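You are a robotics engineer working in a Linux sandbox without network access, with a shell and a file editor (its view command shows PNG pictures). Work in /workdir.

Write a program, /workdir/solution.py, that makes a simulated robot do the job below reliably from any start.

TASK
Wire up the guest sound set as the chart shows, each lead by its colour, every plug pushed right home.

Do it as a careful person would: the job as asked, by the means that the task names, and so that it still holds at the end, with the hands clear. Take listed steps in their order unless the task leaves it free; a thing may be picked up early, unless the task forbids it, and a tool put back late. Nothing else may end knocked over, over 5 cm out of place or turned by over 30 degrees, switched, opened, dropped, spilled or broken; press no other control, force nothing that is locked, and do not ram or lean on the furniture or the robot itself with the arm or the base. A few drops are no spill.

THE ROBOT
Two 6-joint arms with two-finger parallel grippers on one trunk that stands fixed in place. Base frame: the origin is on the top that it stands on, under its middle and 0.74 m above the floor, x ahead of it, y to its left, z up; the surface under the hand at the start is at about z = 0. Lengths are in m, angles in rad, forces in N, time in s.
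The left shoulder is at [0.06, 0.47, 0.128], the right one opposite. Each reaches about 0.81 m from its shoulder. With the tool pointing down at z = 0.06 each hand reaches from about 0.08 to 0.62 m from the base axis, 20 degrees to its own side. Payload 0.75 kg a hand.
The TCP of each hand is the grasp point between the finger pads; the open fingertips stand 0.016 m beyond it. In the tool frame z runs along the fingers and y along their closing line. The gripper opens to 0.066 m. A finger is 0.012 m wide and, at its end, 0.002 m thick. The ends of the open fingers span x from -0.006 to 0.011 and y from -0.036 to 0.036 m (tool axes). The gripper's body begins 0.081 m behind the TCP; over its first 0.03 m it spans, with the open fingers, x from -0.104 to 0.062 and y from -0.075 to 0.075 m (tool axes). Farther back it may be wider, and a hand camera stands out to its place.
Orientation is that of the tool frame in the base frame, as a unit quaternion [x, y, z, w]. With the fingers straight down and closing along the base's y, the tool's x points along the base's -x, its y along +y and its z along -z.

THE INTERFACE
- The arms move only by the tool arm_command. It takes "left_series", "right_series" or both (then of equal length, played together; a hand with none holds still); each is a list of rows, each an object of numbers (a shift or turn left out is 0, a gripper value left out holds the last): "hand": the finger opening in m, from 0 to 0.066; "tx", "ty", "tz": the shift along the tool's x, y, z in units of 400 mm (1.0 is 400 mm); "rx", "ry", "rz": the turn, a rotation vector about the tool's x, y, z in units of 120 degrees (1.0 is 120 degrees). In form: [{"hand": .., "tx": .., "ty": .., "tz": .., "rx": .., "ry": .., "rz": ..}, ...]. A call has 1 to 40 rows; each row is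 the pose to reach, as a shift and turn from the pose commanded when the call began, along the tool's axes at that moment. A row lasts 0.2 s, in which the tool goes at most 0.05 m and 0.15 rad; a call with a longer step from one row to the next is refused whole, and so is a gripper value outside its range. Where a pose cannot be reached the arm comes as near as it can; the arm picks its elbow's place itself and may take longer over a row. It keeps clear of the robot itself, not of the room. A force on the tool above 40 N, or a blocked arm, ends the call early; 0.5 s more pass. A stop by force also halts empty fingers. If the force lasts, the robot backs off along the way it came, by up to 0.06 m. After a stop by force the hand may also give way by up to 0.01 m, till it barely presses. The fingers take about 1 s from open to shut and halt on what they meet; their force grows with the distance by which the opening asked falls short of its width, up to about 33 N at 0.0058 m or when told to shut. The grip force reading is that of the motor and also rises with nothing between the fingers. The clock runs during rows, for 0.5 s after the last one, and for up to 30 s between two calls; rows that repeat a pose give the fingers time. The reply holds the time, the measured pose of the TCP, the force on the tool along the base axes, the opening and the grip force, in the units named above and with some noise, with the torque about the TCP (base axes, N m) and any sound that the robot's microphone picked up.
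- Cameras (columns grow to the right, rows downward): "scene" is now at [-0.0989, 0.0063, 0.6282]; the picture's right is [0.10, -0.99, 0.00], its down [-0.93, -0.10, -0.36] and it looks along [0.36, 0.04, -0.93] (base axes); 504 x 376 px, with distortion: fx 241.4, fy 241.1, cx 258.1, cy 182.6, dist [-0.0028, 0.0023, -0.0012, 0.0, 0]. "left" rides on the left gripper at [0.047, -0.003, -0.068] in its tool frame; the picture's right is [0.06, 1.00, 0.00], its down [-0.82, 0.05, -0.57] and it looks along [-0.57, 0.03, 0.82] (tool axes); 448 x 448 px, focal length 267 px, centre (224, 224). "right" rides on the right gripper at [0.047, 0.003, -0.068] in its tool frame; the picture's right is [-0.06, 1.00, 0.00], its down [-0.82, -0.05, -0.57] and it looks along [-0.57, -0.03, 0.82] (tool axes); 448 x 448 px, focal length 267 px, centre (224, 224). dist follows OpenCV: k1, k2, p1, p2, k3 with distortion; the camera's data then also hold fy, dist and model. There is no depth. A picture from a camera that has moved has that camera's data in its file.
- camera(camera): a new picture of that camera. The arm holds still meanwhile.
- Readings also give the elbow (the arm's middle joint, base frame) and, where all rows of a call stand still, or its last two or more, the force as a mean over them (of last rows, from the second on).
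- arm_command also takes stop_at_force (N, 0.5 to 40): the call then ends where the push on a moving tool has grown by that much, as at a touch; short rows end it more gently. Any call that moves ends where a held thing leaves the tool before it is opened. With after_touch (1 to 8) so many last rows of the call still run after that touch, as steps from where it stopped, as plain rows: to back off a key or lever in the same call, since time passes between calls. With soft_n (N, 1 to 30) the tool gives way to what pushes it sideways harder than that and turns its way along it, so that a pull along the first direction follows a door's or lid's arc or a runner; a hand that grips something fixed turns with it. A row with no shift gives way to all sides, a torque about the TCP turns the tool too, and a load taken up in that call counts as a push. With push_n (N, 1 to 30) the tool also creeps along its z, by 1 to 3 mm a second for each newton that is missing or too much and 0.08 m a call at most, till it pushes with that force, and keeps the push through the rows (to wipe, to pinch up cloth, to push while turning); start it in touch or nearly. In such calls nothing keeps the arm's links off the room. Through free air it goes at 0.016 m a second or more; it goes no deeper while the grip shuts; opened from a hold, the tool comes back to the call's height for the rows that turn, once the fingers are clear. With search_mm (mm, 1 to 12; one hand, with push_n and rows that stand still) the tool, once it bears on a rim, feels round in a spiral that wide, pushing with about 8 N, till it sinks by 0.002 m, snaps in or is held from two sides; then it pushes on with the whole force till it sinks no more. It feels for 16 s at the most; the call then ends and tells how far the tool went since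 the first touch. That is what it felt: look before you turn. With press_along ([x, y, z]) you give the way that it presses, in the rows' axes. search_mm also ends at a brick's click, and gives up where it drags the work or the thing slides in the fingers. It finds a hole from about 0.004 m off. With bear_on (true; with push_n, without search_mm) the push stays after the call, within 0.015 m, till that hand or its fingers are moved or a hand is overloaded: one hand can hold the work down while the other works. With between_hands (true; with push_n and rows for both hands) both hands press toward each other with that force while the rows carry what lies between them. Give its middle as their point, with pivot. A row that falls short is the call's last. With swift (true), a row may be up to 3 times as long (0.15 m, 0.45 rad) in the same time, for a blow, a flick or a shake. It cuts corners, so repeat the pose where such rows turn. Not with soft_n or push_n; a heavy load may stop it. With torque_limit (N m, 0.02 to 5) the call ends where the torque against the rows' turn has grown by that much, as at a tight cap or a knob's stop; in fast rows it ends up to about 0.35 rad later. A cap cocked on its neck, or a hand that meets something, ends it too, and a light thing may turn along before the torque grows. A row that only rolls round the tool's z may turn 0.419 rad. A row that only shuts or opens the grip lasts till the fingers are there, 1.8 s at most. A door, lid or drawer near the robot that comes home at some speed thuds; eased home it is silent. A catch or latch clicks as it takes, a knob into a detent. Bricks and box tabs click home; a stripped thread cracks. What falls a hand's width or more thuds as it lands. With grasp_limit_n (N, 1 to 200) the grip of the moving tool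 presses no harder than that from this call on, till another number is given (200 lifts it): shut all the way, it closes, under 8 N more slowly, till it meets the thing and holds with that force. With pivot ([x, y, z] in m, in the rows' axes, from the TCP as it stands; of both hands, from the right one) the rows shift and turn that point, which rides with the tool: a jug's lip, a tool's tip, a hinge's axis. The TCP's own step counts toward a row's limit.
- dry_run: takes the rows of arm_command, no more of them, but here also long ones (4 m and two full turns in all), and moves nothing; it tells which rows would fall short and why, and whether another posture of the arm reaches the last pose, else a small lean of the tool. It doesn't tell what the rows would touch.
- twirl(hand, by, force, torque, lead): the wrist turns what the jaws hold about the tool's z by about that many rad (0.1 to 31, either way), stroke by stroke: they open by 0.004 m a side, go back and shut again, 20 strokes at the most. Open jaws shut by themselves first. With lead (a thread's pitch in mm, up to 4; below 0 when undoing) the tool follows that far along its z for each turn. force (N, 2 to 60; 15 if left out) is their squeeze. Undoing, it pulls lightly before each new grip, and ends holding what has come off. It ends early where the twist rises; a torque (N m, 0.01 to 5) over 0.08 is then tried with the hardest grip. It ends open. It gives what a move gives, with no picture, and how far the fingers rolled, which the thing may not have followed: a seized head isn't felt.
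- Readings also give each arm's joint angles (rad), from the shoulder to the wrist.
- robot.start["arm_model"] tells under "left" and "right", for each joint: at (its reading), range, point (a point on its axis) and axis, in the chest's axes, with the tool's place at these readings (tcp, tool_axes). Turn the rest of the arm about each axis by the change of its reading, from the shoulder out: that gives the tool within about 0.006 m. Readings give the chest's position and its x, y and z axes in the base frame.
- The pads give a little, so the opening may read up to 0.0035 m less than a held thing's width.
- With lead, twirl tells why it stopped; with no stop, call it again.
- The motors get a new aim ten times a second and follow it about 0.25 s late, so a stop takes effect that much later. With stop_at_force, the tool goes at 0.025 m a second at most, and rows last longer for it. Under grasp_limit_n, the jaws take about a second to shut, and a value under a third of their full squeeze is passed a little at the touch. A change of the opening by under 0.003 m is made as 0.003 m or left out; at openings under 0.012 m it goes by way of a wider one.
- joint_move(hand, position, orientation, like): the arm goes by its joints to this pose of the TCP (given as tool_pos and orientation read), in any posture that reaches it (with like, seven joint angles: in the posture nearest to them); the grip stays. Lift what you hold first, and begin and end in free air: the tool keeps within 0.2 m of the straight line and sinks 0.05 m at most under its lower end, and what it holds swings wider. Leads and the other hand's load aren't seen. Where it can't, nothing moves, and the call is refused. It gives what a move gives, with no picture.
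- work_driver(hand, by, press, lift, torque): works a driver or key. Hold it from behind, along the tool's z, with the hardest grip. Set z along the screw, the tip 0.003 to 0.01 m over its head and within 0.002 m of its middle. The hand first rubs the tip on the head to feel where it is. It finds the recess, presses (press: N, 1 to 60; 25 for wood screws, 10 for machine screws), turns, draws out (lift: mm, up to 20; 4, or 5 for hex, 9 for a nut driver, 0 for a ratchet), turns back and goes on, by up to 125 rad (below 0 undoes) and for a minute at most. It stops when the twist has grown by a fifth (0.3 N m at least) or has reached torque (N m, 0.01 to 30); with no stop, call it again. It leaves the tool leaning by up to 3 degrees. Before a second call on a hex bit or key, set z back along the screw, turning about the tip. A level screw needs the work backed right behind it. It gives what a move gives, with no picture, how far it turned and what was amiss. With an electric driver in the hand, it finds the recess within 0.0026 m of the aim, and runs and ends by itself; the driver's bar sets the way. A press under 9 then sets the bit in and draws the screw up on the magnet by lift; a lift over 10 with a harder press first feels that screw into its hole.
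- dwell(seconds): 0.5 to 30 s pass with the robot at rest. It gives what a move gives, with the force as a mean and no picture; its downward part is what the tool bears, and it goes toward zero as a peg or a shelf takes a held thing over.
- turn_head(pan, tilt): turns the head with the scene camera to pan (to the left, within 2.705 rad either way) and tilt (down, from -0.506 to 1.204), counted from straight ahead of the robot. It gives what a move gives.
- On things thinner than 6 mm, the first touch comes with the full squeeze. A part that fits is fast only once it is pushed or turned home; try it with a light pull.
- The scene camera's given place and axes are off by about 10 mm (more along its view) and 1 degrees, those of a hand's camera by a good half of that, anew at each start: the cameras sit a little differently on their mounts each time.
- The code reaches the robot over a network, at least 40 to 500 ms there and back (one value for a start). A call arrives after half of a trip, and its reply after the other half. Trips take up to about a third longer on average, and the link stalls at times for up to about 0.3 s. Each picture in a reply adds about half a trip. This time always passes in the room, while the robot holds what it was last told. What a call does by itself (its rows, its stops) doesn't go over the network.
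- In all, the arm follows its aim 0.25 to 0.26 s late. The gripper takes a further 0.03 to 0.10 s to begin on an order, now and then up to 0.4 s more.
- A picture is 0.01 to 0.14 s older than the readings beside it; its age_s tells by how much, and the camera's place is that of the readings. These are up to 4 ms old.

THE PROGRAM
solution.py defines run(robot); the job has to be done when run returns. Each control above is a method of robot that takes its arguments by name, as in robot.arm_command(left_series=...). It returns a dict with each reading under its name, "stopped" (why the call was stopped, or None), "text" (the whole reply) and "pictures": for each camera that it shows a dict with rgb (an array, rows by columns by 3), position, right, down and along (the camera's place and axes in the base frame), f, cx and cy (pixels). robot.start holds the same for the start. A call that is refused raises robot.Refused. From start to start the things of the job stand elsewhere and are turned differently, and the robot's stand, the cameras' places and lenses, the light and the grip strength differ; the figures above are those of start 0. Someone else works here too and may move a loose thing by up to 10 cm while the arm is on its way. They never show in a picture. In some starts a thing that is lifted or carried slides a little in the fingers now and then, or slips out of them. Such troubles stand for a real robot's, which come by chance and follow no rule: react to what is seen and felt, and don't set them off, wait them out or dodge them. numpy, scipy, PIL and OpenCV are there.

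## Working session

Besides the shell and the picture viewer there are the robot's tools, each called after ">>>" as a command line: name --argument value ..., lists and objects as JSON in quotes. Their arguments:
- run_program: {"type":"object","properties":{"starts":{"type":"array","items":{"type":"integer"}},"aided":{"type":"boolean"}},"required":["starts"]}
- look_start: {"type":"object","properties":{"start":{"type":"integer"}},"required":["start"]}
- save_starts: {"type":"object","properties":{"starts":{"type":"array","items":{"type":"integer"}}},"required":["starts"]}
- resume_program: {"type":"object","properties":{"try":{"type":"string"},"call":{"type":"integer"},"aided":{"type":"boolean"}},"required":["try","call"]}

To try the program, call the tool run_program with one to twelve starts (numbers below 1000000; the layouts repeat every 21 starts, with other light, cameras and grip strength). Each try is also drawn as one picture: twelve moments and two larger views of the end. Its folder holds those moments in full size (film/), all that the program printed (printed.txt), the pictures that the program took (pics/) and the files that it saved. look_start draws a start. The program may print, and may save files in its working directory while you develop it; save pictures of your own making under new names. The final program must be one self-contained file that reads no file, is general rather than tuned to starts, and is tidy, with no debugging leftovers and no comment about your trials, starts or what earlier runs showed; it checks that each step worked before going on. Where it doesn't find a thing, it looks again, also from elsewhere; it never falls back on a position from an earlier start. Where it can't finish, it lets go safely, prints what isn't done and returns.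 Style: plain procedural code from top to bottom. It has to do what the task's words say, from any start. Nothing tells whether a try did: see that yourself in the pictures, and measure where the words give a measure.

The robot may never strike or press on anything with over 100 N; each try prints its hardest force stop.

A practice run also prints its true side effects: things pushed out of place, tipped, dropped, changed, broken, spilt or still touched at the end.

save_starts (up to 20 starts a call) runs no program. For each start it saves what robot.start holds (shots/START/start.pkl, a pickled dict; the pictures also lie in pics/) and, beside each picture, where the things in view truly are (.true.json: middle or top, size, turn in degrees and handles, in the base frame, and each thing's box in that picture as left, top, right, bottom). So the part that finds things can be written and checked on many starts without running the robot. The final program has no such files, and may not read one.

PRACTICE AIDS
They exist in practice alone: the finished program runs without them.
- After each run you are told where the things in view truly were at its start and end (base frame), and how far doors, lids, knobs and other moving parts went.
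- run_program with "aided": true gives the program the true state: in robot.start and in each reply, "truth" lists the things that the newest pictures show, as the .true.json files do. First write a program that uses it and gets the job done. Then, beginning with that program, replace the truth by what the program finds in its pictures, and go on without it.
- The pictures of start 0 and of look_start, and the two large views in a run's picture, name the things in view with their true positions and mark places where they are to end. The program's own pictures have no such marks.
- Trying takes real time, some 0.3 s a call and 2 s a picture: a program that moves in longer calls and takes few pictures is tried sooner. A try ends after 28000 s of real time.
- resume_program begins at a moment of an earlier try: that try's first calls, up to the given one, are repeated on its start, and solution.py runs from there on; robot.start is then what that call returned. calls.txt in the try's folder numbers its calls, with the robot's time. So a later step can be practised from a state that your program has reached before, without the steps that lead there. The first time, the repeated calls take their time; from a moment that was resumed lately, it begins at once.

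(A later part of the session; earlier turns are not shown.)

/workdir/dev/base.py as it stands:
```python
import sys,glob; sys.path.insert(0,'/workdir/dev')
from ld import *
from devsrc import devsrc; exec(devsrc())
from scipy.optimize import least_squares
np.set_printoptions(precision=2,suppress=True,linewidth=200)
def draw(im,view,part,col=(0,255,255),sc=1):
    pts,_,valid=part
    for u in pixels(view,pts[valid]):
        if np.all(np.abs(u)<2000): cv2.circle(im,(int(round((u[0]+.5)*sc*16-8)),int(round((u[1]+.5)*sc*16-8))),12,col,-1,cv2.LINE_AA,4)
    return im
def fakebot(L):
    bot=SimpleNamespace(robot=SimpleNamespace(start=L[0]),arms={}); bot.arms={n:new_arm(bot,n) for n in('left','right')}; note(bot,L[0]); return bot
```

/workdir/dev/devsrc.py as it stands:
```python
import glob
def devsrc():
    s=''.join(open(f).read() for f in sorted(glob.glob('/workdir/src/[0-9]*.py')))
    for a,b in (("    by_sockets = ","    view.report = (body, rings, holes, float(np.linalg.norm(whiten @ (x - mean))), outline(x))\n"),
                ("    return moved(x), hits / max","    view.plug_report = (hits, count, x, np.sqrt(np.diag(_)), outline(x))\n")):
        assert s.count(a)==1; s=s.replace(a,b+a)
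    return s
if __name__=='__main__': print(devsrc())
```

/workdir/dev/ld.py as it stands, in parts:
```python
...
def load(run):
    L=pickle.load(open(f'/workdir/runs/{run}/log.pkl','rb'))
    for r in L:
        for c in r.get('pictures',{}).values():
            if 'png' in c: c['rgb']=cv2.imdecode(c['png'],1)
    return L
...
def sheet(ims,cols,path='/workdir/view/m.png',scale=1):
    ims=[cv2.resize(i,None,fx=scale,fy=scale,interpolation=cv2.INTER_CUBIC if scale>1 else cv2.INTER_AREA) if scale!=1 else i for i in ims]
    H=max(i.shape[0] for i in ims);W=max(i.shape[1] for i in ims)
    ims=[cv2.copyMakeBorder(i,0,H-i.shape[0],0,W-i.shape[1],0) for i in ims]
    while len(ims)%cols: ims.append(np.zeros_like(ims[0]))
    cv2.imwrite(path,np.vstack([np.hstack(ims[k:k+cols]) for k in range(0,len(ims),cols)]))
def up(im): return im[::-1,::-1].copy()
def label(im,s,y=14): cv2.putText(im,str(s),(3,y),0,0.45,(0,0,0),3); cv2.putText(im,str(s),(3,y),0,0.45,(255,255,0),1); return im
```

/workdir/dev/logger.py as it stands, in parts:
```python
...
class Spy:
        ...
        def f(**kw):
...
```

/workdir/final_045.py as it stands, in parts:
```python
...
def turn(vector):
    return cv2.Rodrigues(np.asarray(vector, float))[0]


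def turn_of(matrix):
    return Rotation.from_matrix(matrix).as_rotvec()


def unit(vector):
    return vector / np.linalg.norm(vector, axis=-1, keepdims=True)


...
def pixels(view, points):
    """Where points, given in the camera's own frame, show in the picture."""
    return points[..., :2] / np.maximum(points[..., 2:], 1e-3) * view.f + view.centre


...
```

```bash
cd /workdir; awk -F'[][]' '$2>=270 && $2<=330' runs/047_start900004/dbg.txt | cut -c1-170; echo ...; grep -E "INSPECT purple|SHOVE|THRUST" runs/047_start900004/dbg.txt | tail -50 | cut -c1-170; cat dev/show.py
```

```text
[270]   closed st -17.6 dep 3.2 tilt 15.4 yaw 0.0 roll 0.0 gap 16.8
[272]   HELD st -17.5 dep 3.9 tilt 15.5 yaw 0.4 roll 0.0 gap 16.8 True
[274]   watch tip [-25.2  -2.   -1.1] [-0.1 -0.5 -0.2] st -17.7 dep 3.8 tilt 15.0 yaw 0.4 roll 0.0 gap 16.8 (31, 31) ((11, 12), (24, 24), (16, 16)) F [ 1.  -0.4  2.9]
[276]   watch tip [-13.8   2.9  -0.1] [-0.1 -0.9 -0. ] st -17.9 dep 3.6 tilt 14.7 yaw 0.3 roll -0.1 gap 16.8 (31, 31) ((13, 13), (19, 19), (16, 16)) F [-4.1 -1.5 -0.4]
[278]   watch tip [-7.2 -0.   0.3] [0.1 0.4 0.3] st -17.7 dep 3.8 tilt 14.9 yaw 0.3 roll 0.1 gap 16.8 (31, 31) ((16, 18), (13, 13), (9, 9)) F [-4.5 -2.2 -0.4]
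[280]   watch tip [-4.8  0.1  0. ] [0.1 0.4 0.6] st -17.7 dep 3.9 tilt 15.0 yaw 0.4 roll 0.1 gap 16.8 (30, 31) ((19, 19), (12, 12), (8, 8)) F [-5.4 -1.6 -0.4]
[281]     push 0 tip [-2.   0.2 -0.1] pad [-0.   0.1] rot [0.2 0.4 0.6] F [-3.8 -1.3  0.5]
[282]     push 0 tip [ 0.8  0.7 -0.2] pad [ 0.5 -0.1] rot [0.2 0.3 0.6] F [-3.5 -2.  -0.8]
[283]     push 0 tip [ 2.3  1.1 -0. ] pad [0.8 0.2] rot [0.1 0.5 0.7] F [-6.8 -1.1  1. ]
[284]     push 1 tip [ 3.1  0.7 -0.6] pad [ 0.5 -0.2] rot [-0.1  0.9  0.4] F [-6.9 -0.8  0. ]
[285]     push 3 tip [ 3.6  0.4 -0.9] pad [ 0.1 -0.5] rot [-0.1  0.9  0.6] F [-10.3  -1.    4.2]
[286]     push 6 tip [ 4.3  0.7 -0.4] pad [0.3 0. ] rot [0.  0.8 0.8] F [-14.3  -3.    1.5]
[287]     push 8 tip [ 5.6  0.7 -0.4] pad [ 0.3 -0.1] rot [0.1 0.7 0.8] F [-16.1  -2.    1.9]
[288]     push 9 tip [ 6.2  0.6 -0.2] pad [0.2 0.1] rot [0.  0.5 0.9] F [-19.1  -3.1   3.6]
[289] HEARD snap
[289]     push 11 tip [12.8 -5.2 -0.5] pad [-5.4 -0.5] rot [-0.3 -0.1  0.3] F [-14.6  -3.5  -2.3]
[290]     push 12 tip [13.2 -4.8 -1.2] pad [-5.1 -0.9] rot [-0.7  0.6  0.6] F [-28.4  -6.4   5.9]
[291]     back [-2.4  0.8  1.5] [0. 0. 0. 0. 0. 3.]
[291]   relaxed [-2.4  0.8  1.5] [0. 0. 0. 0. 0. 3.] [ 415.6 -312.1   42.6]
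[291]   THRUST True
[295] see_box field recorder False ((42, 55), (0, 3), (0, 0)) 2.1 [ 427.4 -307.4   -1.2]
[297] see_box field recorder True ((72, 76), (2, 2), (0, 0)) 1.5 [ 431.5 -312.8    2.1]
[297] INSPECT purple field recorder True out 0.8 (62, 62) [] []
[297] SHOVE
[299]   settled [-0.5  0.9 -0.1] [-1.9  1.2  4.1]
[300] TROUBLE in close_on the fingers missed the purple plug
[300] RECOVER the fingers missed the purple plug
[302] CONNECT purple field recorder
[304] see_box field recorder True ((52, 54), (3, 3), (0, 0)) 1.4 [ 430.8 -313.5    1.8]
[304] INSPECT purple field recorder True out 2.5 (53, 61) [] []
[304] SHOVE
[304] NO ROUTE
[304] TROUBLE in shove the right hand has no free way to the field recorder
[304] RECOVER the right hand has no free way to the field recorder
[306] CONNECT purple field recorder
[308] see_box field recorder True ((53, 55), (3, 3), (0, 0)) 0.8 [ 430.8 -313.1    1.7]
[308] INSPECT purple field recorder True out 3.2 (57, 61) [] []
[308] SHOVE
[312]   settled [-0.5 -0.  -1.8] [-0.2  0.3  2. ]
[313]   closed st -36.6 dep 7.8 tilt 20.9 yaw 0.0 roll 0.0 gap 6.0
[314]     push 0 tip [ 6.3 -2.4 -2.5] pad [-2.6 -2.1] rot [16.1  0.9  0.3] F [-7.1 -3.5  2.6]
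[315]     push 3 tip [ 6.1 -1.4 -2.4] pad [-1.6 -2. ] rot [16.   0.8  0.3] F [-11.5  -2.2  -0.2]
[316]     push 6 tip [ 6.2 -0.4 -2.8] pad [-0.6 -2.5] rot [15.9  0.7  0.2] F [-12.8  -1.    0.3]
[317]     push 9 tip [ 6.6 -0.1 -2.5] pad [-0.3 -2.3] rot [16.   0.6  0.3] F [-14.2  -1.1   0.4]
[318]     push 11 tip [ 6.6 -0.1 -2.5] pad [-0.2 -2.3] rot [16.1  0.6  0.2] F [-18.9  -2.5   0.7]
[319]     push 14 tip [ 6.8 -0.6 -2.5] pad [-0.7 -2.3] rot [15.9  0.5  0.3] F [-23.5  -3.    2. ]
[320]     push 17 tip [ 6.8 -0.3 -2.5] pad [-0.5 -2.2] rot [16.   0.5  0.2] F [-27.6  -2.9   2.9]
[321]     push 20 tip [ 8.2 -0.4 -1.6] pad [-0.6 -1.5] rot [16.1  0.1  0.4] F [-28.1  -5.2   2.3]
[322]     push 21 tip [ 9.2  0.1 -0.7] pad [-0.1 -0.7] rot [16.2 -0.   0.4] F [-34.1  -3.9   3.1]
[323]     back [ 0.8  0.1 -0.3] [ 3.  0. -2. -4. -1.  5.]
[323]   relaxed [ 0.8  0.1 -0.3] [ 3.  0. -2. -4. -1.  5.] [ 393.9 -318.1   38. ]
[323]   THRUST False
[327] see_box field recorder True ((52, 55), (3, 3), (0, 0)) 1.0 [ 430.7 -313.2    1.7]
[327] INSPECT purple field recorder True out 1.5 (62, 62) [] []
[327] CONNECT blue headphone amp
[329] see_box headphone amp True ((69, 74), (28, 28), (12, 12)) 0.5 [ 427.1 -162.2    1.1]
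[329] INSPECT blue headphone amp False out 15.0 (0, 65) [] []
...
[122]   THRUST True
[169]   THRUST True
[214]   THRUST True
[255]   THRUST True
[262] INSPECT purple field recorder False out 4.5 (0, 62) [] []
[291]   THRUST True
[297] INSPECT purple field recorder True out 0.8 (62, 62) [] []
[297] SHOVE
[304] INSPECT purple field recorder True out 2.5 (53, 61) [] []
[304] SHOVE
[308] INSPECT purple field recorder True out 3.2 (57, 61) [] []
[308] SHOVE
[323]   THRUST False
[327] INSPECT purple field recorder True out 1.5 (62, 62) [] []
[368]   THRUST True
[413]   THRUST True
[419] INSPECT purple audio interface False out 4.5 (0, 62) [] []
[458]   THRUST True
[462] INSPECT purple audio interface True out 0.3 (62, 62) [] []
[474] INSPECT purple field recorder True out 1.0 (62, 62) [] []
[474] SHOVE
[487]   THRUST False
[491] INSPECT purple field recorder True out 1.2 (62, 62) [] []
[493] INSPECT purple field recorder True out 1.3 (62, 62) [] []
[493] SHOVE
[506]   THRUST False
[510] INSPECT purple field recorder True out 1.1 (62, 62) [] []
[516] INSPECT purple audio interface True out 0.5 (62, 62) [] []
[528] INSPECT purple field recorder True out 1.2 (62, 62) [] []
[528] SHOVE
[541]   THRUST False
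[545] INSPECT purple field recorder True out 1.6 (48, 48) [] []
[547] INSPECT purple field recorder True out 1.3 (62, 62) [] []
[547] SHOVE
[560]   THRUST False
[564] INSPECT purple field recorder True out 1.8 (62, 62) [] []
[566] INSPECT purple field recorder True out 1.6 (62, 62) [] []
[566] SHOVE
[579]   THRUST False
[583] INSPECT purple field recorder True out 1.1 (62, 62) [] []
[589] INSPECT purple audio interface True out 0.6 (62, 62) [] []
[601] INSPECT purple field recorder True out 1.0 (62, 62) [] []
[607] INSPECT purple audio interface True out 0.7 (62, 62) [] []
[607] SHOVE
[622]   THRUST False
[626] INSPECT purple audio interface True out 0.3 (62, 62) [] []
[638] INSPECT purple field recorder True out 1.0 (62, 62) [] []
[644] INSPECT purple audio interface True out 0.2 (62, 62) [] []
# usage: show.py run cols scale [crop x0 y0 x1 y1 (upright)] -- indices/tags
exec(open('/workdir/dev/base.py').read())
run,cols,sc=sys.argv[1],int(sys.argv[2]),float(sys.argv[3]); rest=sys.argv[4:]; crop=None
if rest and rest[0]=='crop': crop=list(map(int,rest[1:5])); rest=rest[5:]
L=[r for r in load(run) if r.get('pictures') and r['call']=='camera']
if not rest: print([(r['n'],r.get('tag','')) for r in L]); sys.exit()
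want=[]
for a in rest:
    if '-' in a and a.replace('-','').isdigit(): lo,hi=map(int,a.split('-')); want+=[r for r in L if lo<=r['n']<=hi]
    elif a.isdigit(): want+=[r for r in L if r['n']==int(a)]
    else: want+=[r for r in L if r.get('tag','').startswith(a)]
ims=[]
for r in want:
    (cam,c),=r['pictures'].items(); v=make_view(c); im=cv2.resize(np.clip(255*(bgr(c)/255)**.8,0,255).astype('u1'),None,fx=sc,fy=sc,interpolation=cv2.INTER_CUBIC if sc>1 else cv2.INTER_AREA)
    V=r.get('view',{})
    if 'report' in V:
        for p,col in zip(V['report'][4],[(0,255,255),(0,0,255),(0,255,0)]): draw(im,v,p,col,sc)
    if 'plug_report' in V: draw(im,v,V['plug_report'][4][0],(255,255,0),sc)
    if cam!='scene':
        im=up(im)
        if crop: im=im[int(crop[1]*sc):int(crop[3]*sc),int(crop[0]*sc):int(crop[2]*sc)].copy()
    ims.append(label(im,'%d %s'%(r['n'],r.get('tag',''))))
sheet(ims,cols)
```

```bash
cd /workdir; awk -F'[][]' '$2>=135 && $2<=195' runs/047_start900009/dbg.txt | cut -c1-170; ls runs/047_start900009/pics | sed -n 40,90p | tr '\n' ' '
```

```text
[136] see_box jingle player True ((64, 64), (0, 16), (0, 0)) 1.2 [323.6 335.8   0.1]
[136] INSPECT yellow jingle player True out -0.6 (64, 66) [] []
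[136] CONNECT red mic preamp
[138] see_box mic preamp True ((52, 74), (28, 28), (12, 12)) 0.8 [324.6 209.    0. ]
[138] INSPECT red mic preamp False out 15.0 (0, 65) [] []
[140]  find [('1.22', '[287.9  41.5   6.9] h-75 p0'), ('1.20', '[247.4  31.    6.9] h-75 p0'), ('0.70', '[267.8  98.3   6.9] h113 p0'), ('0.69', '[227.3  87.8   6.9] h113
[140]   lying [288.6  40.4   1.1] h-75 p-3 (63, 63)
[140]   lying [246.8  29.4   1. ] h-76 p-3 (63, 63)
[140] SEEK red mic preamp [288.6  40.4   1.1] h-75 p-3
[140]  find []
[140]   grasp firm st -19 gap 20 tilt 15 lean 6 floor 0.3 turn 0 cords 0
[142]   lying [286.   46.1   5.6] h-75 p0 (66, 66)
[142]   grasp firm st -23 gap 24 tilt 15 lean 0 floor 0.3 turn 0 cords 0
[144]   lying [286.1  46.3   5.5] h-75 p1 (64, 64)
[145]   settled [-0.3 -0.1 -0. ] [-4.4  4.5  1.2]
[146]   closed st -21.8 dep 5.3 tilt 13.6 yaw 0.0 roll 0.0 gap 12.5
[148]   HELD st -20.6 dep 4.3 tilt 12.7 yaw -0.3 roll 0.0 gap 12.5 True
[150] see_box mic preamp False ((3, 17), (15, 15), (12, 12)) 0.2 [324.6 209.    0. ]
[150] see_box mic preamp False ((2, 17), (15, 15), (12, 12)) 0.2 [324.6 209.    0. ]
[150] TROUBLE in watch the mic preamp is not where it was
[150] RECOVER the mic preamp is not where it was
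[154] PUT DOWN [148.8 268.8   7.4]
[154] CONNECT red mic preamp
[156] see_box mic preamp True ((54, 70), (28, 28), (12, 12)) 0.9 [326.3 208.2  -0.1]
[156] INSPECT red mic preamp False out 15.0 (0, 66) [] []
[158]  find [('1.23', '[197.1 161.1   6.9] h-52 p0'), ('1.18', '[153.  268.4   6.9] h15 p0'), ('0.60', '[ 69.4 333.4   6.9] h128 p0'), ('0.59', '[156.4 206.1   6.9] h135 
[158]   lying [197.2 157.8   2.4] h-53 p-0 (65, 65)
[158]   lying [152.  269.9   1. ] h18 p-2 (57, 66)
[158] SEEK red mic preamp [197.2 157.8   2.4] h-53 p-0
[158]   grasp firm st -19 gap 28 tilt 15 lean 0 floor 0.3 turn 0 cords 0
[160]   lying [194.6 159.5   5. ] h-53 p1 (65, 65)
[160]   grasp firm st -19 gap 28 tilt 15 lean 0 floor 0.3 turn 0 cords 0
[162]   lying [194.2 159.6   5.9] h-53 p1 (66, 66)
[164]   settled [-0.  -0.4 -0.1] [-1.3  1.   6.8]
[165]   closed st -17.5 dep 5.4 tilt 13.4 yaw -0.0 roll 0.0 gap 12.5
[167]   HELD st -16.9 dep 5.5 tilt 13.4 yaw 0.1 roll 0.0 gap 12.5 True
[169] see_box mic preamp False ((2, 15), (19, 19), (12, 12)) 0.6 [326.3 208.2  -0.1]
[169] see_box mic preamp False ((2, 16), (19, 19), (12, 12)) 0.2 [326.3 208.2  -0.1]
[169] TROUBLE in watch the mic preamp is not where it was
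[169] RECOVER the mic preamp is not where it was
[173] PUT DOWN [253.1 205.1   7.1]
[173] CONNECT red mic preamp
[175] see_box mic preamp True ((56, 74), (28, 28), (12, 12)) 0.4 [327.3 208.3   0.1]
[175] INSPECT red mic preamp False out 15.0 (0, 65) [] []
[177]  find [('1.22', '[246.4 229.7   6.9] h7 p0'), ('1.19', '[261.4 200.3   6.9] h-8 p0'), ('0.80', '[193.5 217.8   6.9] h-15 p0'), ('0.67', '[132.1 238.    6.9] h157 p0
[177]   lying [246.6 229.3   2.6] h7 p-3 (66, 66)
[177]   lying [260.1 199.    2.3] h-10 p-2 (66, 66)
[177] SEEK red mic preamp [260.1 199.    2.3] h-10 p-2
[177]   grasp firm st -19 gap 28 tilt 15 lean 0 floor 0.3 turn 0 cords 0
[179]   lying [255.4 199.3   6.4] h-9 p1 (65, 65)
[179]   grasp firm st -19 gap 28 tilt 15 lean 0 floor 0.3 turn 0 cords 428
[181]   lying [254.5 199.7   6.4] h-9 p1 (65, 65)
[184]   settled [-0.4  1.8  0.7] [-1.6  3.   0.1]
[185]   closed st -18.3 dep 4.6 tilt 13.7 yaw -0.0 roll 0.0 gap 12.5
[187]   HELD st -19.5 dep 4.6 tilt 13.0 yaw 0.2 roll 0.0 gap 12.5 True
[189] see_box mic preamp False ((4, 17), (18, 18), (12, 12)) 0.6 [327.3 208.3   0.1]
[189] see_box mic preamp False ((3, 17), (18, 18), (12, 12)) 0.3 [327.3 208.3   0.1]
[189] TROUBLE in watch the mic preamp is not where it was
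[189] RECOVER the mic preamp is not where it was
[193] PUT DOWN [251.2 130.8   8.8]
[193] CONNECT red audio interface
[195] see_box audio interface True ((56, 68), (53, 53), (24, 24)) 0.9 [325.3  15.1   0.2]
[195] INSPECT red audio interface False out 12.6 (0, 66) [] []
124_left.png 126_left.json 126_left.png 132_left.json 132_left.png 134_left.json 134_left.png 137_left.json 137_left.png 139_left.json 139_left.png 141_left.json 141_left.png 162_left.json 162_left.png 164_left.json 164_left.png 167_left.json 167_left.png 169_left.json 169_left.png 171_left.json 171_left.png 175_left.json 175_left.png 178_left.json 178_left.png 184_left.json 184_left.png 187_left.json 187_left.png 189_left.json 189_left.png 191_left.json 191_left.png 196_left.json 196_left.png 199_left.json 199_left.png 205_left.json 205_left.png 208_left.json 208_left.png 210_left.json 210_left.png 212_left.json 212_left.png 218_left.json 218_left.png 221_left.json 221_left.png 
```

```bash
cd /workdir; python3 dev/show.py 047_start900009 3 1.2 138 150 169 508; ls -t view | head -3; cat dev/base.py | head -40
```

```text
m.png
m1.png
a.png
import sys,glob; sys.path.insert(0,'/workdir/dev')
from ld import *
from devsrc import devsrc; exec(devsrc())
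from scipy.optimize import least_squares
np.set_printoptions(precision=2,suppress=True,linewidth=200)
def draw(im,view,part,col=(0,255,255),sc=1):
    pts,_,valid=part
    for u in pixels(view,pts[valid]):
        if np.all(np.abs(u)<2000): cv2.circle(im,(int(round((u[0]+.5)*sc*16-8)),int(round((u[1]+.5)*sc*16-8))),12,col,-1,cv2.LINE_AA,4)
    return im
def fakebot(L):
    bot=SimpleNamespace(robot=SimpleNamespace(start=L[0]),arms={}); bot.arms={n:new_arm(bot,n) for n in('left','right')}; note(bot,L[0]); return bot
```

View /workdir/view/m.png

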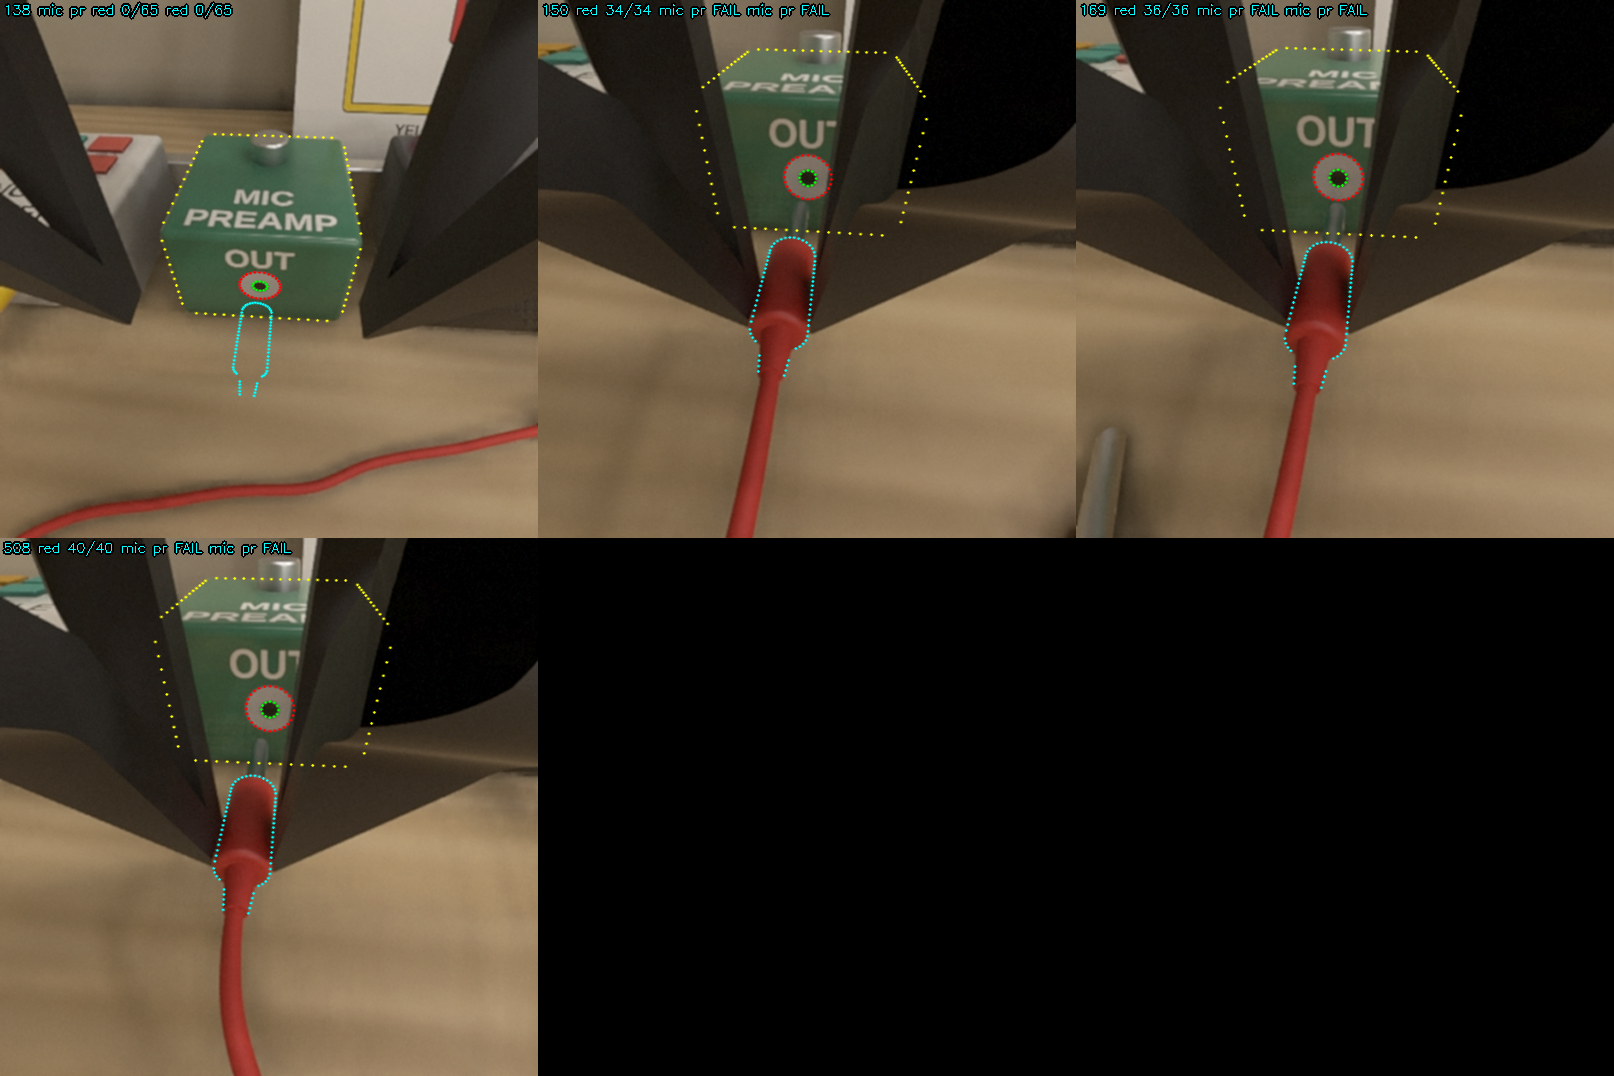

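```bash
cd /workdir; python3 dev/show.py 047_start900004 4 2.2 crop 130 130 330 330 295 297 304 308 327 474 491 510 545 564 601 638
```

```text
(no output)
```

View /workdir/view/m.png

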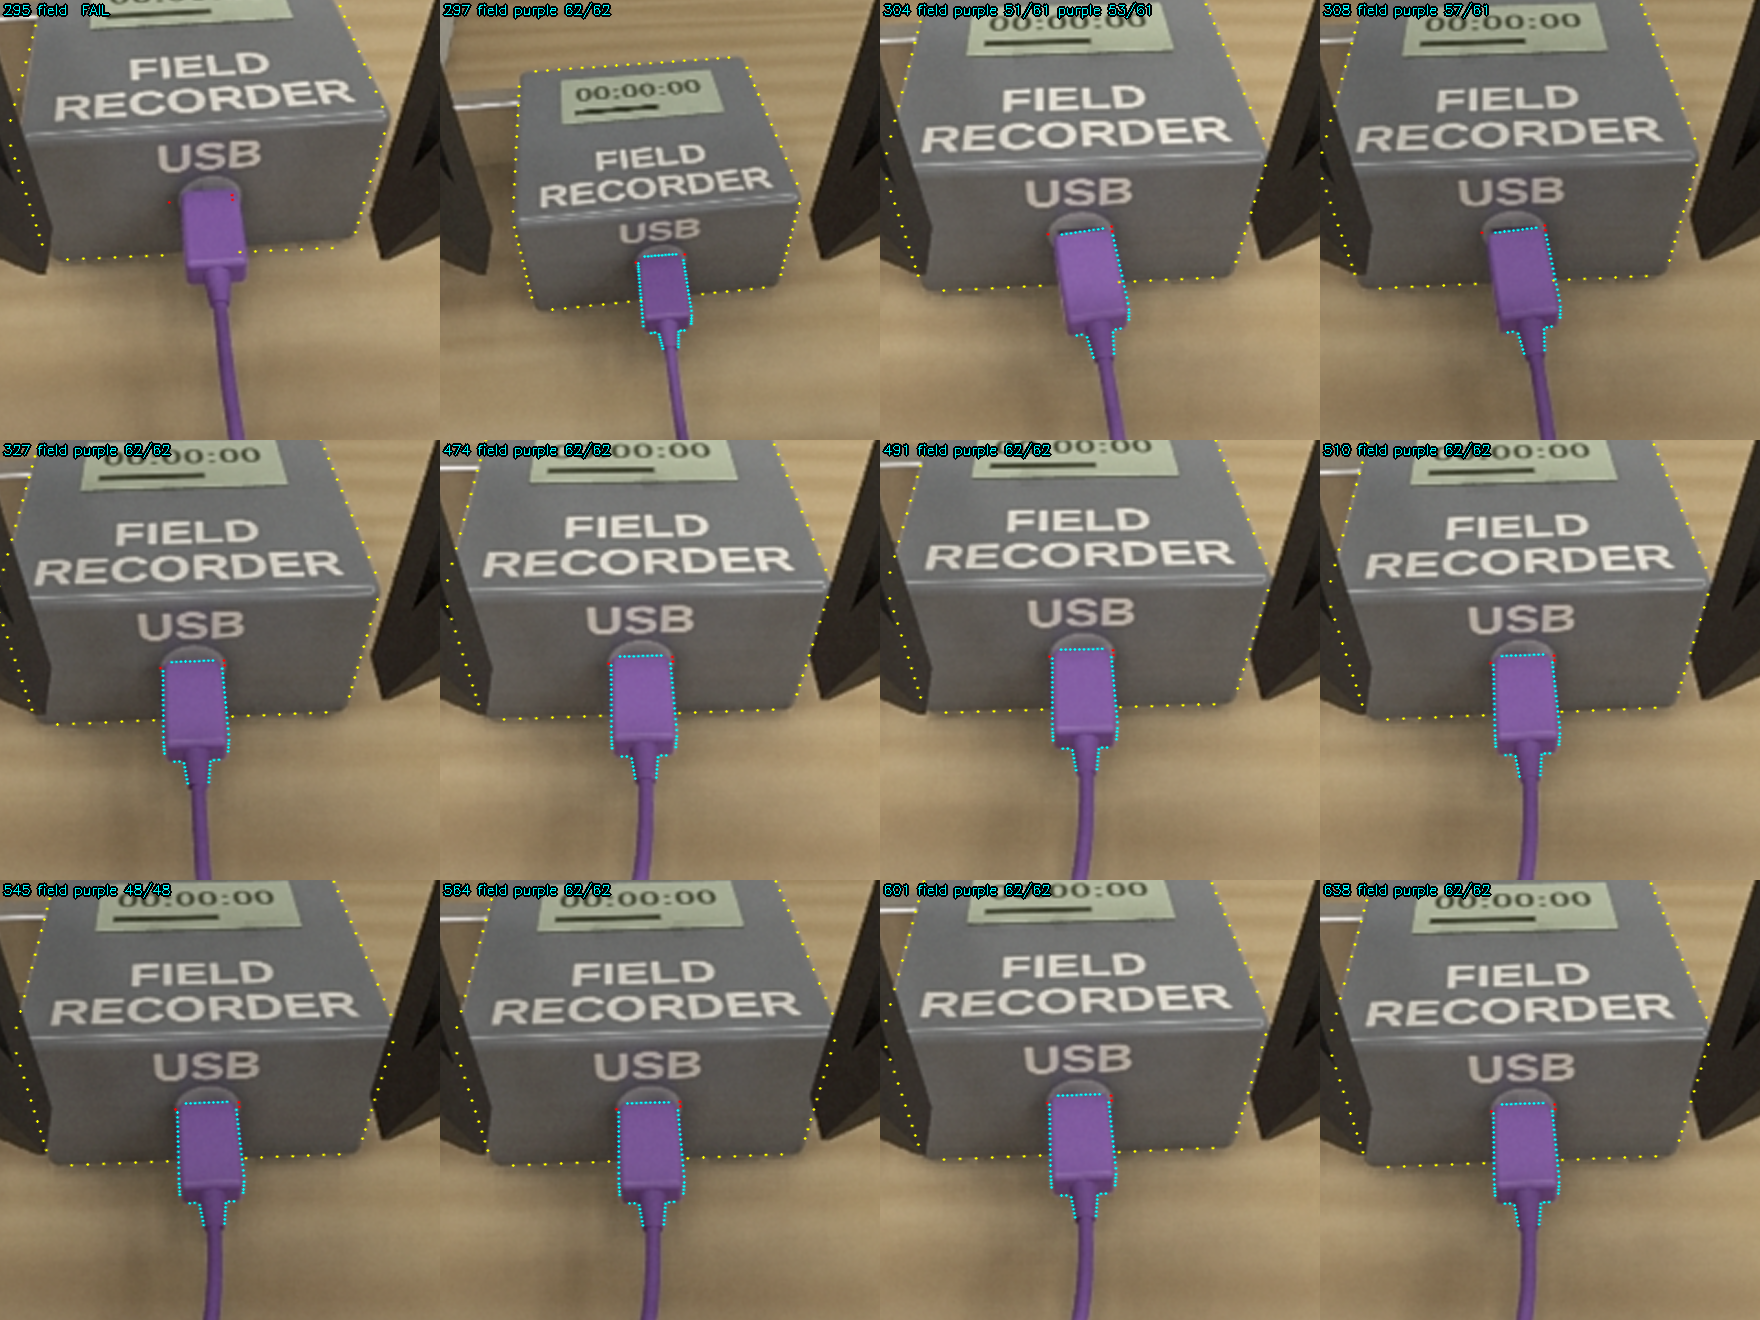

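```bash
cd /workdir; sed -n 298,376p solution.py | head -120; cat runs/045_start635207/pics/488_right.json; grep -n "def fit_plug" -A20 src/50_plugs.py
```

```text
# ---------------------------------------------------------------- pictures

def make_view(picture):
    """A picture with its camera's place: R holds the picture's right, down and viewing direction."""
    rgb = picture["rgb"].astype(np.float32)
    axes = np.column_stack([picture["right"], picture["down"], picture["along"]])
    return SimpleNamespace(rgb=rgb, smooth=cv2.GaussianBlur(rgb, (0, 0), 0.7), f=picture["f"],
                           centre=np.array([picture["cx"], picture["cy"]]) - 0.5,
                           p=np.array(picture["position"], float), R=Rotation.from_matrix(axes).as_matrix())


def pixels(view, points):
    """Where points, given in the camera's own frame, show in the picture."""
    return points[..., :2] / np.maximum(points[..., 2:], 1e-3) * view.f + view.centre


def sample(image, uv):
    uv = uv.astype(np.float32)
    return cv2.remap(image, uv[..., 0], uv[..., 1], cv2.INTER_LINEAR, borderMode=cv2.BORDER_REPLICATE)


def in_picture(view, uv, border=2):
    rows, columns = view.rgb.shape[:2]
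    return np.all((uv > border) & (uv < np.array([columns, rows]) - 1 - border), axis=-1)


def find_edges(image, uv, normals, reach, signed):
    """Offset (px) and strength of the best edge on each normal; signed edges fall along it."""
    steps = np.arange(-reach - 1.5, reach + 1.51, 0.5)
    along = normals[:, ::-1] * [1, -1]
    line = uv[:, None] + steps[:, None] * normals[:, None]
    profile = sum(sample(image, line + k * along[:, None]) for k in (-1.0, 0.0, 1.0)) / 3
    fall = (profile[:, :-2] - profile[:, 2:]).reshape(len(uv), len(steps) - 2, -1)
    slope = np.maximum(fall.sum(2), 0) if signed else np.linalg.norm(fall, axis=2)
    peak = (slope[:, 1:-1] >= slope[:, :-2]) & (slope[:, 1:-1] > slope[:, 2:])
    score = peak * slope[:, 1:-1] * np.exp(-0.5 * (steps[2:-2] / (0.8 * reach + 0.5)) ** 2)
    k, n = score.argmax(1), np.arange(len(uv))
    a, b, c = slope[n, k], slope[n, k + 1], slope[n, k + 2]
    return steps[k + 2] + 0.25 * (a - c) / np.minimum(a - 2 * b + c, -1e-6), np.where(score[n, k] > 0, b, 0.0)


def fit_outline(view, outline, groups, start, prior, reaches, hidden=None):
    """Moves a model's parameters till its outline lies on the picture's edges.

    outline(x) gives, for each group, points and outward normals in the camera's frame and which of them
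    count; a group is (image, signed, least edge strength, pixel noise). prior(x) gives further residuals.
    Returns the parameters, their covariance and each group's (points on an edge, points in view).
    """
    x = np.array(start, float)
    for reach in reaches:
        marks, support = [], []
        for (points, normals, valid), (image, signed, least, noise) in zip(outline(x), groups):
            uv = pixels(view, points)
            normal = unit(pixels(view, points + 1e-4 * normals) - uv + 1e-12)
            valid = valid & in_picture(view, uv) & (points[:, 2] > 0.02)
            if hidden is not None:
                valid &= sample(hidden, uv[None])[0] < 0.01
            offset, strength = find_edges(image, uv, normal, reach, signed)
            weight = valid * np.clip(strength / least - 0.5, 0, 1)
            marks.append((uv + offset[:, None] * normal, normal, weight, np.full(len(uv), noise)))
            support.append((int(np.sum((weight > 0.3) & (np.abs(offset) < 0.5 + noise))), int(valid.sum())))
        goal, normal, weight, noise = (np.concatenate(part) for part in zip(*marks))

        def residuals(y):
            uv = pixels(view, np.concatenate([part[0] for part in outline(y)]))
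            return np.r_[((uv - goal) * normal).sum(1) / noise, prior(y)]

        miss = residuals(x)
        jacobian = np.column_stack([(residuals(x + 1e-6 * e) - miss) / 1e-6 for e in np.eye(len(x))])
        step = np.zeros(len(x))
        for _ in range(5):
            rest = (miss + jacobian @ step)[:len(goal)] * noise
            w = np.r_[weight / (1 + (rest / (0.3 * reach + 0.2)) ** 2) ** 2, np.ones(len(miss) - len(goal))]
            information = jacobian.T @ (jacobian * w[:, None])
            step = -np.linalg.solve(information, jacobian.T @ (w * miss))
        x += step
    return x, np.linalg.inv(information), support


{"position": [0.2255, -0.3463, 0.1616], "right": [0.0104, 0.9999, -0.0023], "down": [0.7453, -0.0062, 0.6667], "along": [0.6667, -0.0087, -0.7454], "f": 267.2, "cx": 224.0, "cy": 224.0, "age_s": 0.044}101:def fit_plug(view, colour, kind, pose, spread, hidden):
102-    """Fits a plug near a pose in the camera's frame; spread is in turns about and shifts along its axes.
103-
104-    Returns the pose and the share of its outline that lies on edges.
105-    """
106-    middle = np.array([BARREL / 2, 0.0, 0.0])
107-
108-    def moved(x):
109-        R = pose[1] @ turn(x[:3])
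110-        return pose[0] + pose[1] @ (x[3:] - middle) + R @ middle, R
111-
112-    outline = lambda x: [plug_outline(kind, *moved(x)[::-1])]
113-    groups = [(view.smooth @ np.float32(COLOURS[colour].tint), True, 7, 0.5)]
114-    starts = search_outline(view, edge_grain(3 * colour_share(view, colour), hidden), outline, np.zeros(6),
115-                            np.diag(np.square(spread)), 4000, keep=2)
116-    found = [fit_outline(view, outline, groups, start, lambda x: x / spread, (5, 4, 3, 2, 2), hidden) for start in starts]
117-    x, _, [(hits, count)] = max(found, key=lambda fit: 2 * fit[2][0][0] - fit[2][0][1])
118-    return moved(x), hits / max(count, 30)
119-
120-
121-def fit_lying(view, colour, kind, pose, slip):
```

```bash
cd /workdir; cat > dev/t_usb.py <<'E'
exec(open('/workdir/dev/base.py').read())
import json,os
from PIL import Image
G={}
exec(open('/workdir/final_045.py').read(),G)
ims=[]
for run in sorted(glob.glob('/workdir/runs/045_*')):
    fs=sorted(glob.glob(run+'/pics/*_right.json'))[-4:]
    fs.sort(key=lambda f:json.load(open(f))['position'][1]); f=fs[0]
    c=json.load(open(f)); c['rgb']=np.array(Image.open(f[:-4]+'png').convert('RGB'))
    v=G['make_view'](c); box=SimpleNamespace(**G['BOXES']['field recorder']); kind=G['KINDS']['flat']
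    v.wood=G['table_colour'](v)
    dark=(v.smooth.mean(2)<0.45*np.median(v.smooth.mean(2)[380:,150:300])).astype('f4'); dark[:,165:285]=0
    v.hidden=cv2.dilate(dark,np.ones((5,5)))
    fwd=unit(v.R[:,2]*[1,1,0]); p0=v.p*[1,1,0]+fwd*0.105
    job=SimpleNamespace(y=0.0,kind=kind)
    def pose(x): 
        R=v.R.T@turn(x[3:]); return R, v.R.T@(p0-v.p)+v.R.T@x[:3]
    outline=lambda x:G['box_outline'](box,*pose(x),[job])
    sp=np.array([.015,.015,.008,.04,.04,.06]); light=v.smooth.mean(2)
    groups=[(v.smooth,False,9,1.0),(light,True,5,.5),(-light,True,8,.7)]
    found=[G['fit_outline'](v,outline,groups,s,lambda x:x/sp,(5,4,3,2,2),v.hidden) for s in G['search_outline'](v,G['edge_grain'](np.sqrt(v.smooth),v.hidden),outline,np.zeros(6),np.diag(sp**2),60000,keep=8)]
    x,_,sup=max(found,key=lambda f:sum(2*h-c for h,c in f[2]))
    R,t=pose(x); s=t+R@[0,0,G['SOCKET_HEIGHT']]
    (tp,Rp),share=G['fit_plug'](v,'purple',kind,(s-0.002*R[:,0],R),np.array([.02,.02,.02,.004,.0005,.0003]),v.hidden)
    print(run[-16:],os.path.basename(f),sup,'share %.2f'%share,'plug in socket frame',R.T@(tp-s)*1000,np.degrees(turn_of(R.T@Rp)))
    u=pixels(v,s).astype(int); im=cv2.cvtColor(c['rgb'],cv2.COLOR_RGB2BGR)[u[1]-50:u[1]+30,u[0]-30:u[0]+30]
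    ims.append(label(cv2.resize(up(im),None,fx=5,fy=5,interpolation=cv2.INTER_CUBIC),run[-6:]))
sheet(ims,6)
E
python3 dev/t_usb.py
```

```text
Traceback (most recent call last):
  File "/workdir/dev/t_usb.py", line 22, in <module>
    found=[G['fit_outline'](v,outline,groups,s,lambda x:x/sp,(5,4,3,2,2),v.hidden) for s in G['search_outline'](v,G['edge_grain'](np.sqrt(v.smooth),v.hidden),outline,np.zeros(6),np.diag(sp**2),60000,keep=8)]
                                                                                            ~~~~~~~~~~~~~~~~~~~^^^^^^^^^^^^^^^^^^^^^^^^^^^^^^^^^^^^^^^^^^^^^^^^^^^^^^^^^^^^^^^^^^^^^^^^^^^^^^^^^^^^^^^^^^^^^^^
  File "<string>", line 401, in search_outline
  File "<string>", line 316, in sample
cv2.error: OpenCV(4.12.0) /io/opencv/modules/imgproc/src/imgwarp.cpp:1713: error: (-215:Assertion failed) dst.cols < SHRT_MAX && dst.rows < SHRT_MAX && src.cols < SHRT_MAX && src.rows < SHRT_MAX in function 'remap'
```

```bash
cd /workdir; sed -i 's/60000,keep=8/30000,keep=10/' dev/t_usb.py; python3 dev/t_usb.py
```

```text
runs/045_start20 500_right.json [(61, 62), (3, 3), (0, 0)] share 1.00 plug in socket frame [-0.48  0.12 -0.57] [ 0.14  0.67 -1.43]
/045_start266738 510_right.json [(48, 50), (3, 3), (0, 0)] share 1.00 plug in socket frame [ 0.13  0.22 -0.41] [-0.08  0.87 -0.2 ]
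/045_start268826 582_right.json [(50, 60), (2, 4), (0, 0)] share 1.00 plug in socket frame [ 2.35  0.13 -0.17] [-0.12  0.78 -0.41]
/045_start273958 483_right.json [(56, 56), (2, 3), (0, 0)] share 1.00 plug in socket frame [ 0.21  0.28 -0.02] [-0.07  0.11 -0.5 ]
/045_start634439 607_right.json [(56, 57), (3, 3), (0, 0)] share 1.00 plug in socket frame [ 0.19  0.07 -0.36] [-0.19  0.8  -0.11]
/045_start635207 488_right.json [(63, 64), (3, 3), (0, 0)] share 1.00 plug in socket frame [-0.33  0.5  -0.2 ] [-0.32  0.62 -2.31]
/045_start653443 480_right.json [(70, 74), (3, 3), (0, 0)] share 1.00 plug in socket frame [ 0.01 -0.24 -0.48] [ 0.06  1.14 -0.14]
/045_start667375 505_right.json [(66, 67), (4, 4), (0, 0)] share 1.00 plug in socket frame [-0.04 -0.03 -0.57] [-0.01  0.9  -0.43]
/045_start711511 490_right.json [(52, 54), (4, 4), (0, 0)] share 1.00 plug in socket frame [ 0.4   0.25 -0.47] [ 0.26  0.9  -0.19]
/045_start717126 556_right.json [(56, 56), (3, 3), (0, 0)] share 1.00 plug in socket frame [ 0.23  0.33 -0.36] [-0.18  0.72 -0.37]
/045_start782988 485_right.json [(48, 50), (3, 3), (0, 0)] share 1.00 plug in socket frame [ 0.19  0.01 -0.12] [-0.09  0.44 -0.66]
/045_start820986 550_right.json [(59, 60), (4, 4), (0, 0)] share 1.00 plug in socket frame [ 0.21  0.37 -0.21] [-0.13  0.51 -1.46]
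```

View /workdir/view/m.png

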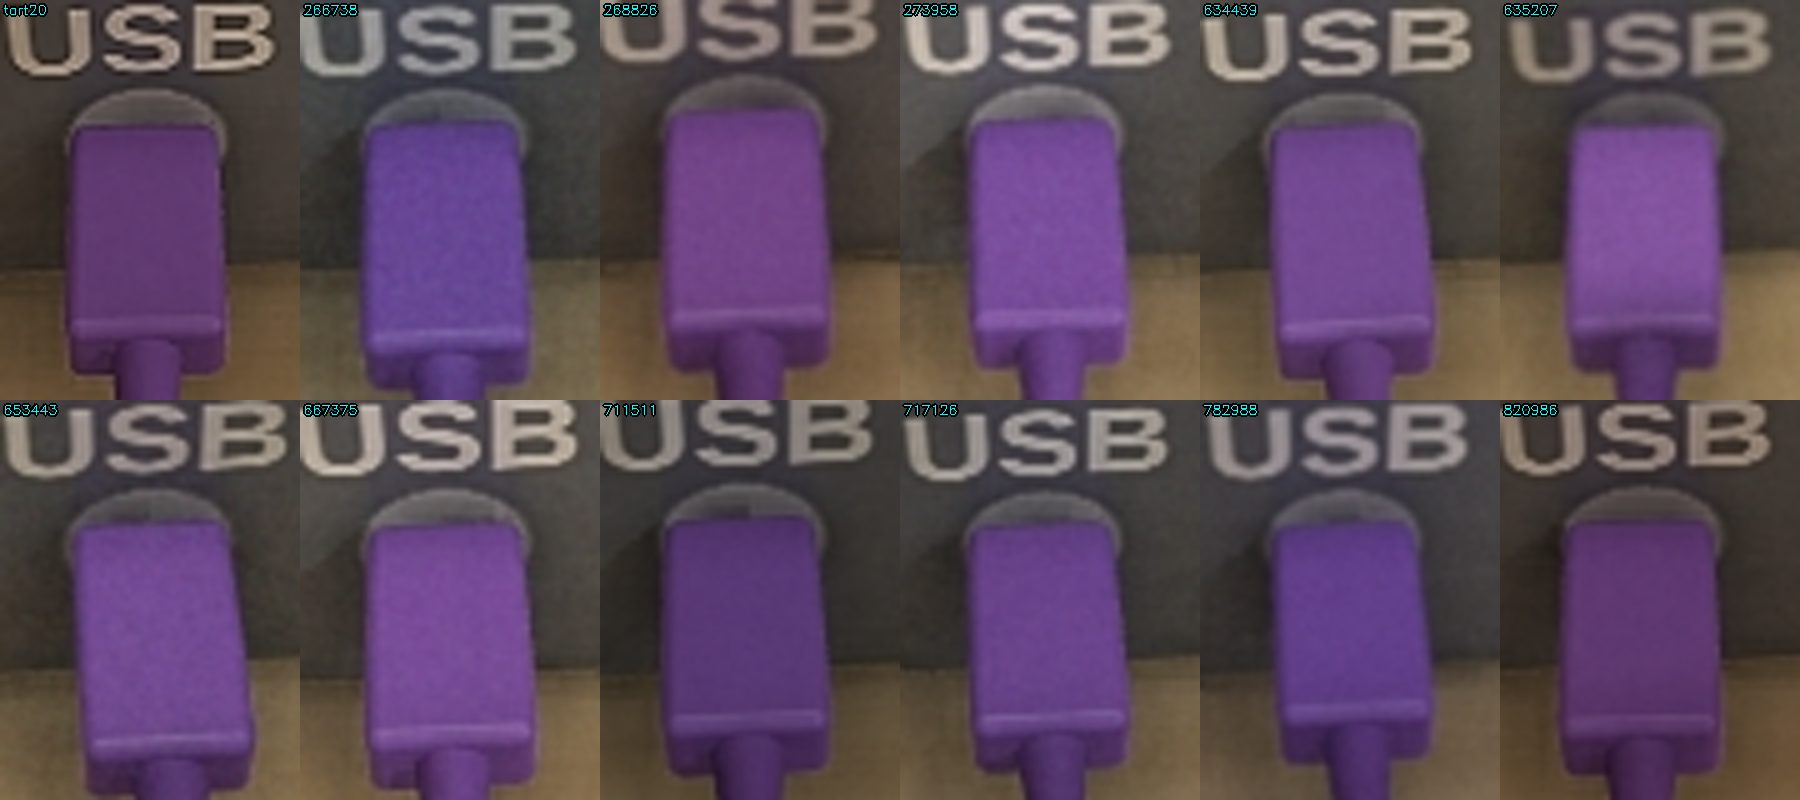

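```bash
cd /workdir; cp src_045/00_head.py src/00_head.py; sed -n 292,305p runs/047_start900004/calls.txt; cat dev/devsrc.py; cat dev/replay.py; cat dev/r.py; cat dev/ed.py
```

```text
292 412.9 s arm_command
293 414.3 s arm_command
294 416.2 s arm_command
295 416.5 s camera
296 418.9 s arm_command
297 419.1 s camera
298 422.8 s arm_command
299 423.9 s arm_command
300 425.1 s arm_command
301 427.1 s arm_command
302 428.4 s arm_command
303 430.8 s arm_command
304 431.0 s camera
305 433.1 s arm_command
import glob
def devsrc():
    s=''.join(open(f).read() for f in sorted(glob.glob('/workdir/src/[0-9]*.py')))
    for a,b in (("    by_sockets = ","    view.report = (body, rings, holes, float(np.linalg.norm(whiten @ (x - mean))), outline(x))\n"),
                ("    return moved(x), hits / max","    view.plug_report = (hits, count, x, np.sqrt(np.diag(_)), outline(x))\n")):
        assert s.count(a)==1; s=s.replace(a,b+a)
    return s
if __name__=='__main__': print(devsrc())
# replay.py run call... : feeds a run's log to the program that made it and saves the bot's state as it stood after these calls
import sys,os,copy,pickle; sys.path.insert(0,'/workdir/dev')
from ld import load
run=sys.argv[1]; want=set(map(int,sys.argv[2:])); L=load(run); os.makedirs('/tmp/rp',exist_ok=True); os.chdir('/tmp/rp')
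G={}; exec(open(f'/workdir/runs/{run}/solution.py').read(),G)
nb=G['new_bot']; B=[]
G['new_bot']=lambda r:(B.append(nb(r)),B[0])[1]; G['dump']=lambda:0
class R:
    Refused=Exception; start=L[0]; n=0
    def __getattr__(s,name):
        def f(**k):
            if s.n in want:
                b=B[0]; r=b.robot; b.robot=None; pickle.dump(b,open(f'/workdir/runs/{run}/bot{s.n}.pkl','wb')); b.robot=r
            if s.n>=max(want): os._exit(0)
            s.n+=1; assert L[s.n]['call']==name,(s.n,name); return L[s.n]
        return f
G['run'](R())
def run(robot):
    robot=Spy(robot)
    try:
        bot=snapshot(robot,RUN,CALL); STEP(bot)
    except Exception: dbg('CRASH',traceback.format_exc()); raise
    finally: dump()
import re
def sub(f,a,b,n=1):
    f='/workdir/src/'+f+'.py'; s=open(f).read(); assert s.count(a)>=1,(f,a); open(f,'w').write(s.replace(a,b) if n==0 else s.replace(a,b,n))
def cut(f,name,new):
    f='/workdir/src/'+f+'.py'; s=open(f).read(); m=re.search(r'^def %s\(.*?(?=^\n\ndef |^\n\n# ---|\Z)'%name,s,re.S|re.M); assert m,(f,name)
    tail=s[m.end():]; new=new.strip('\n')
    open(f,'w').write(s[:m.start()]+(new+'\n'+(tail if tail.strip() else '\n\n') if new else tail.lstrip('\n')))
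```

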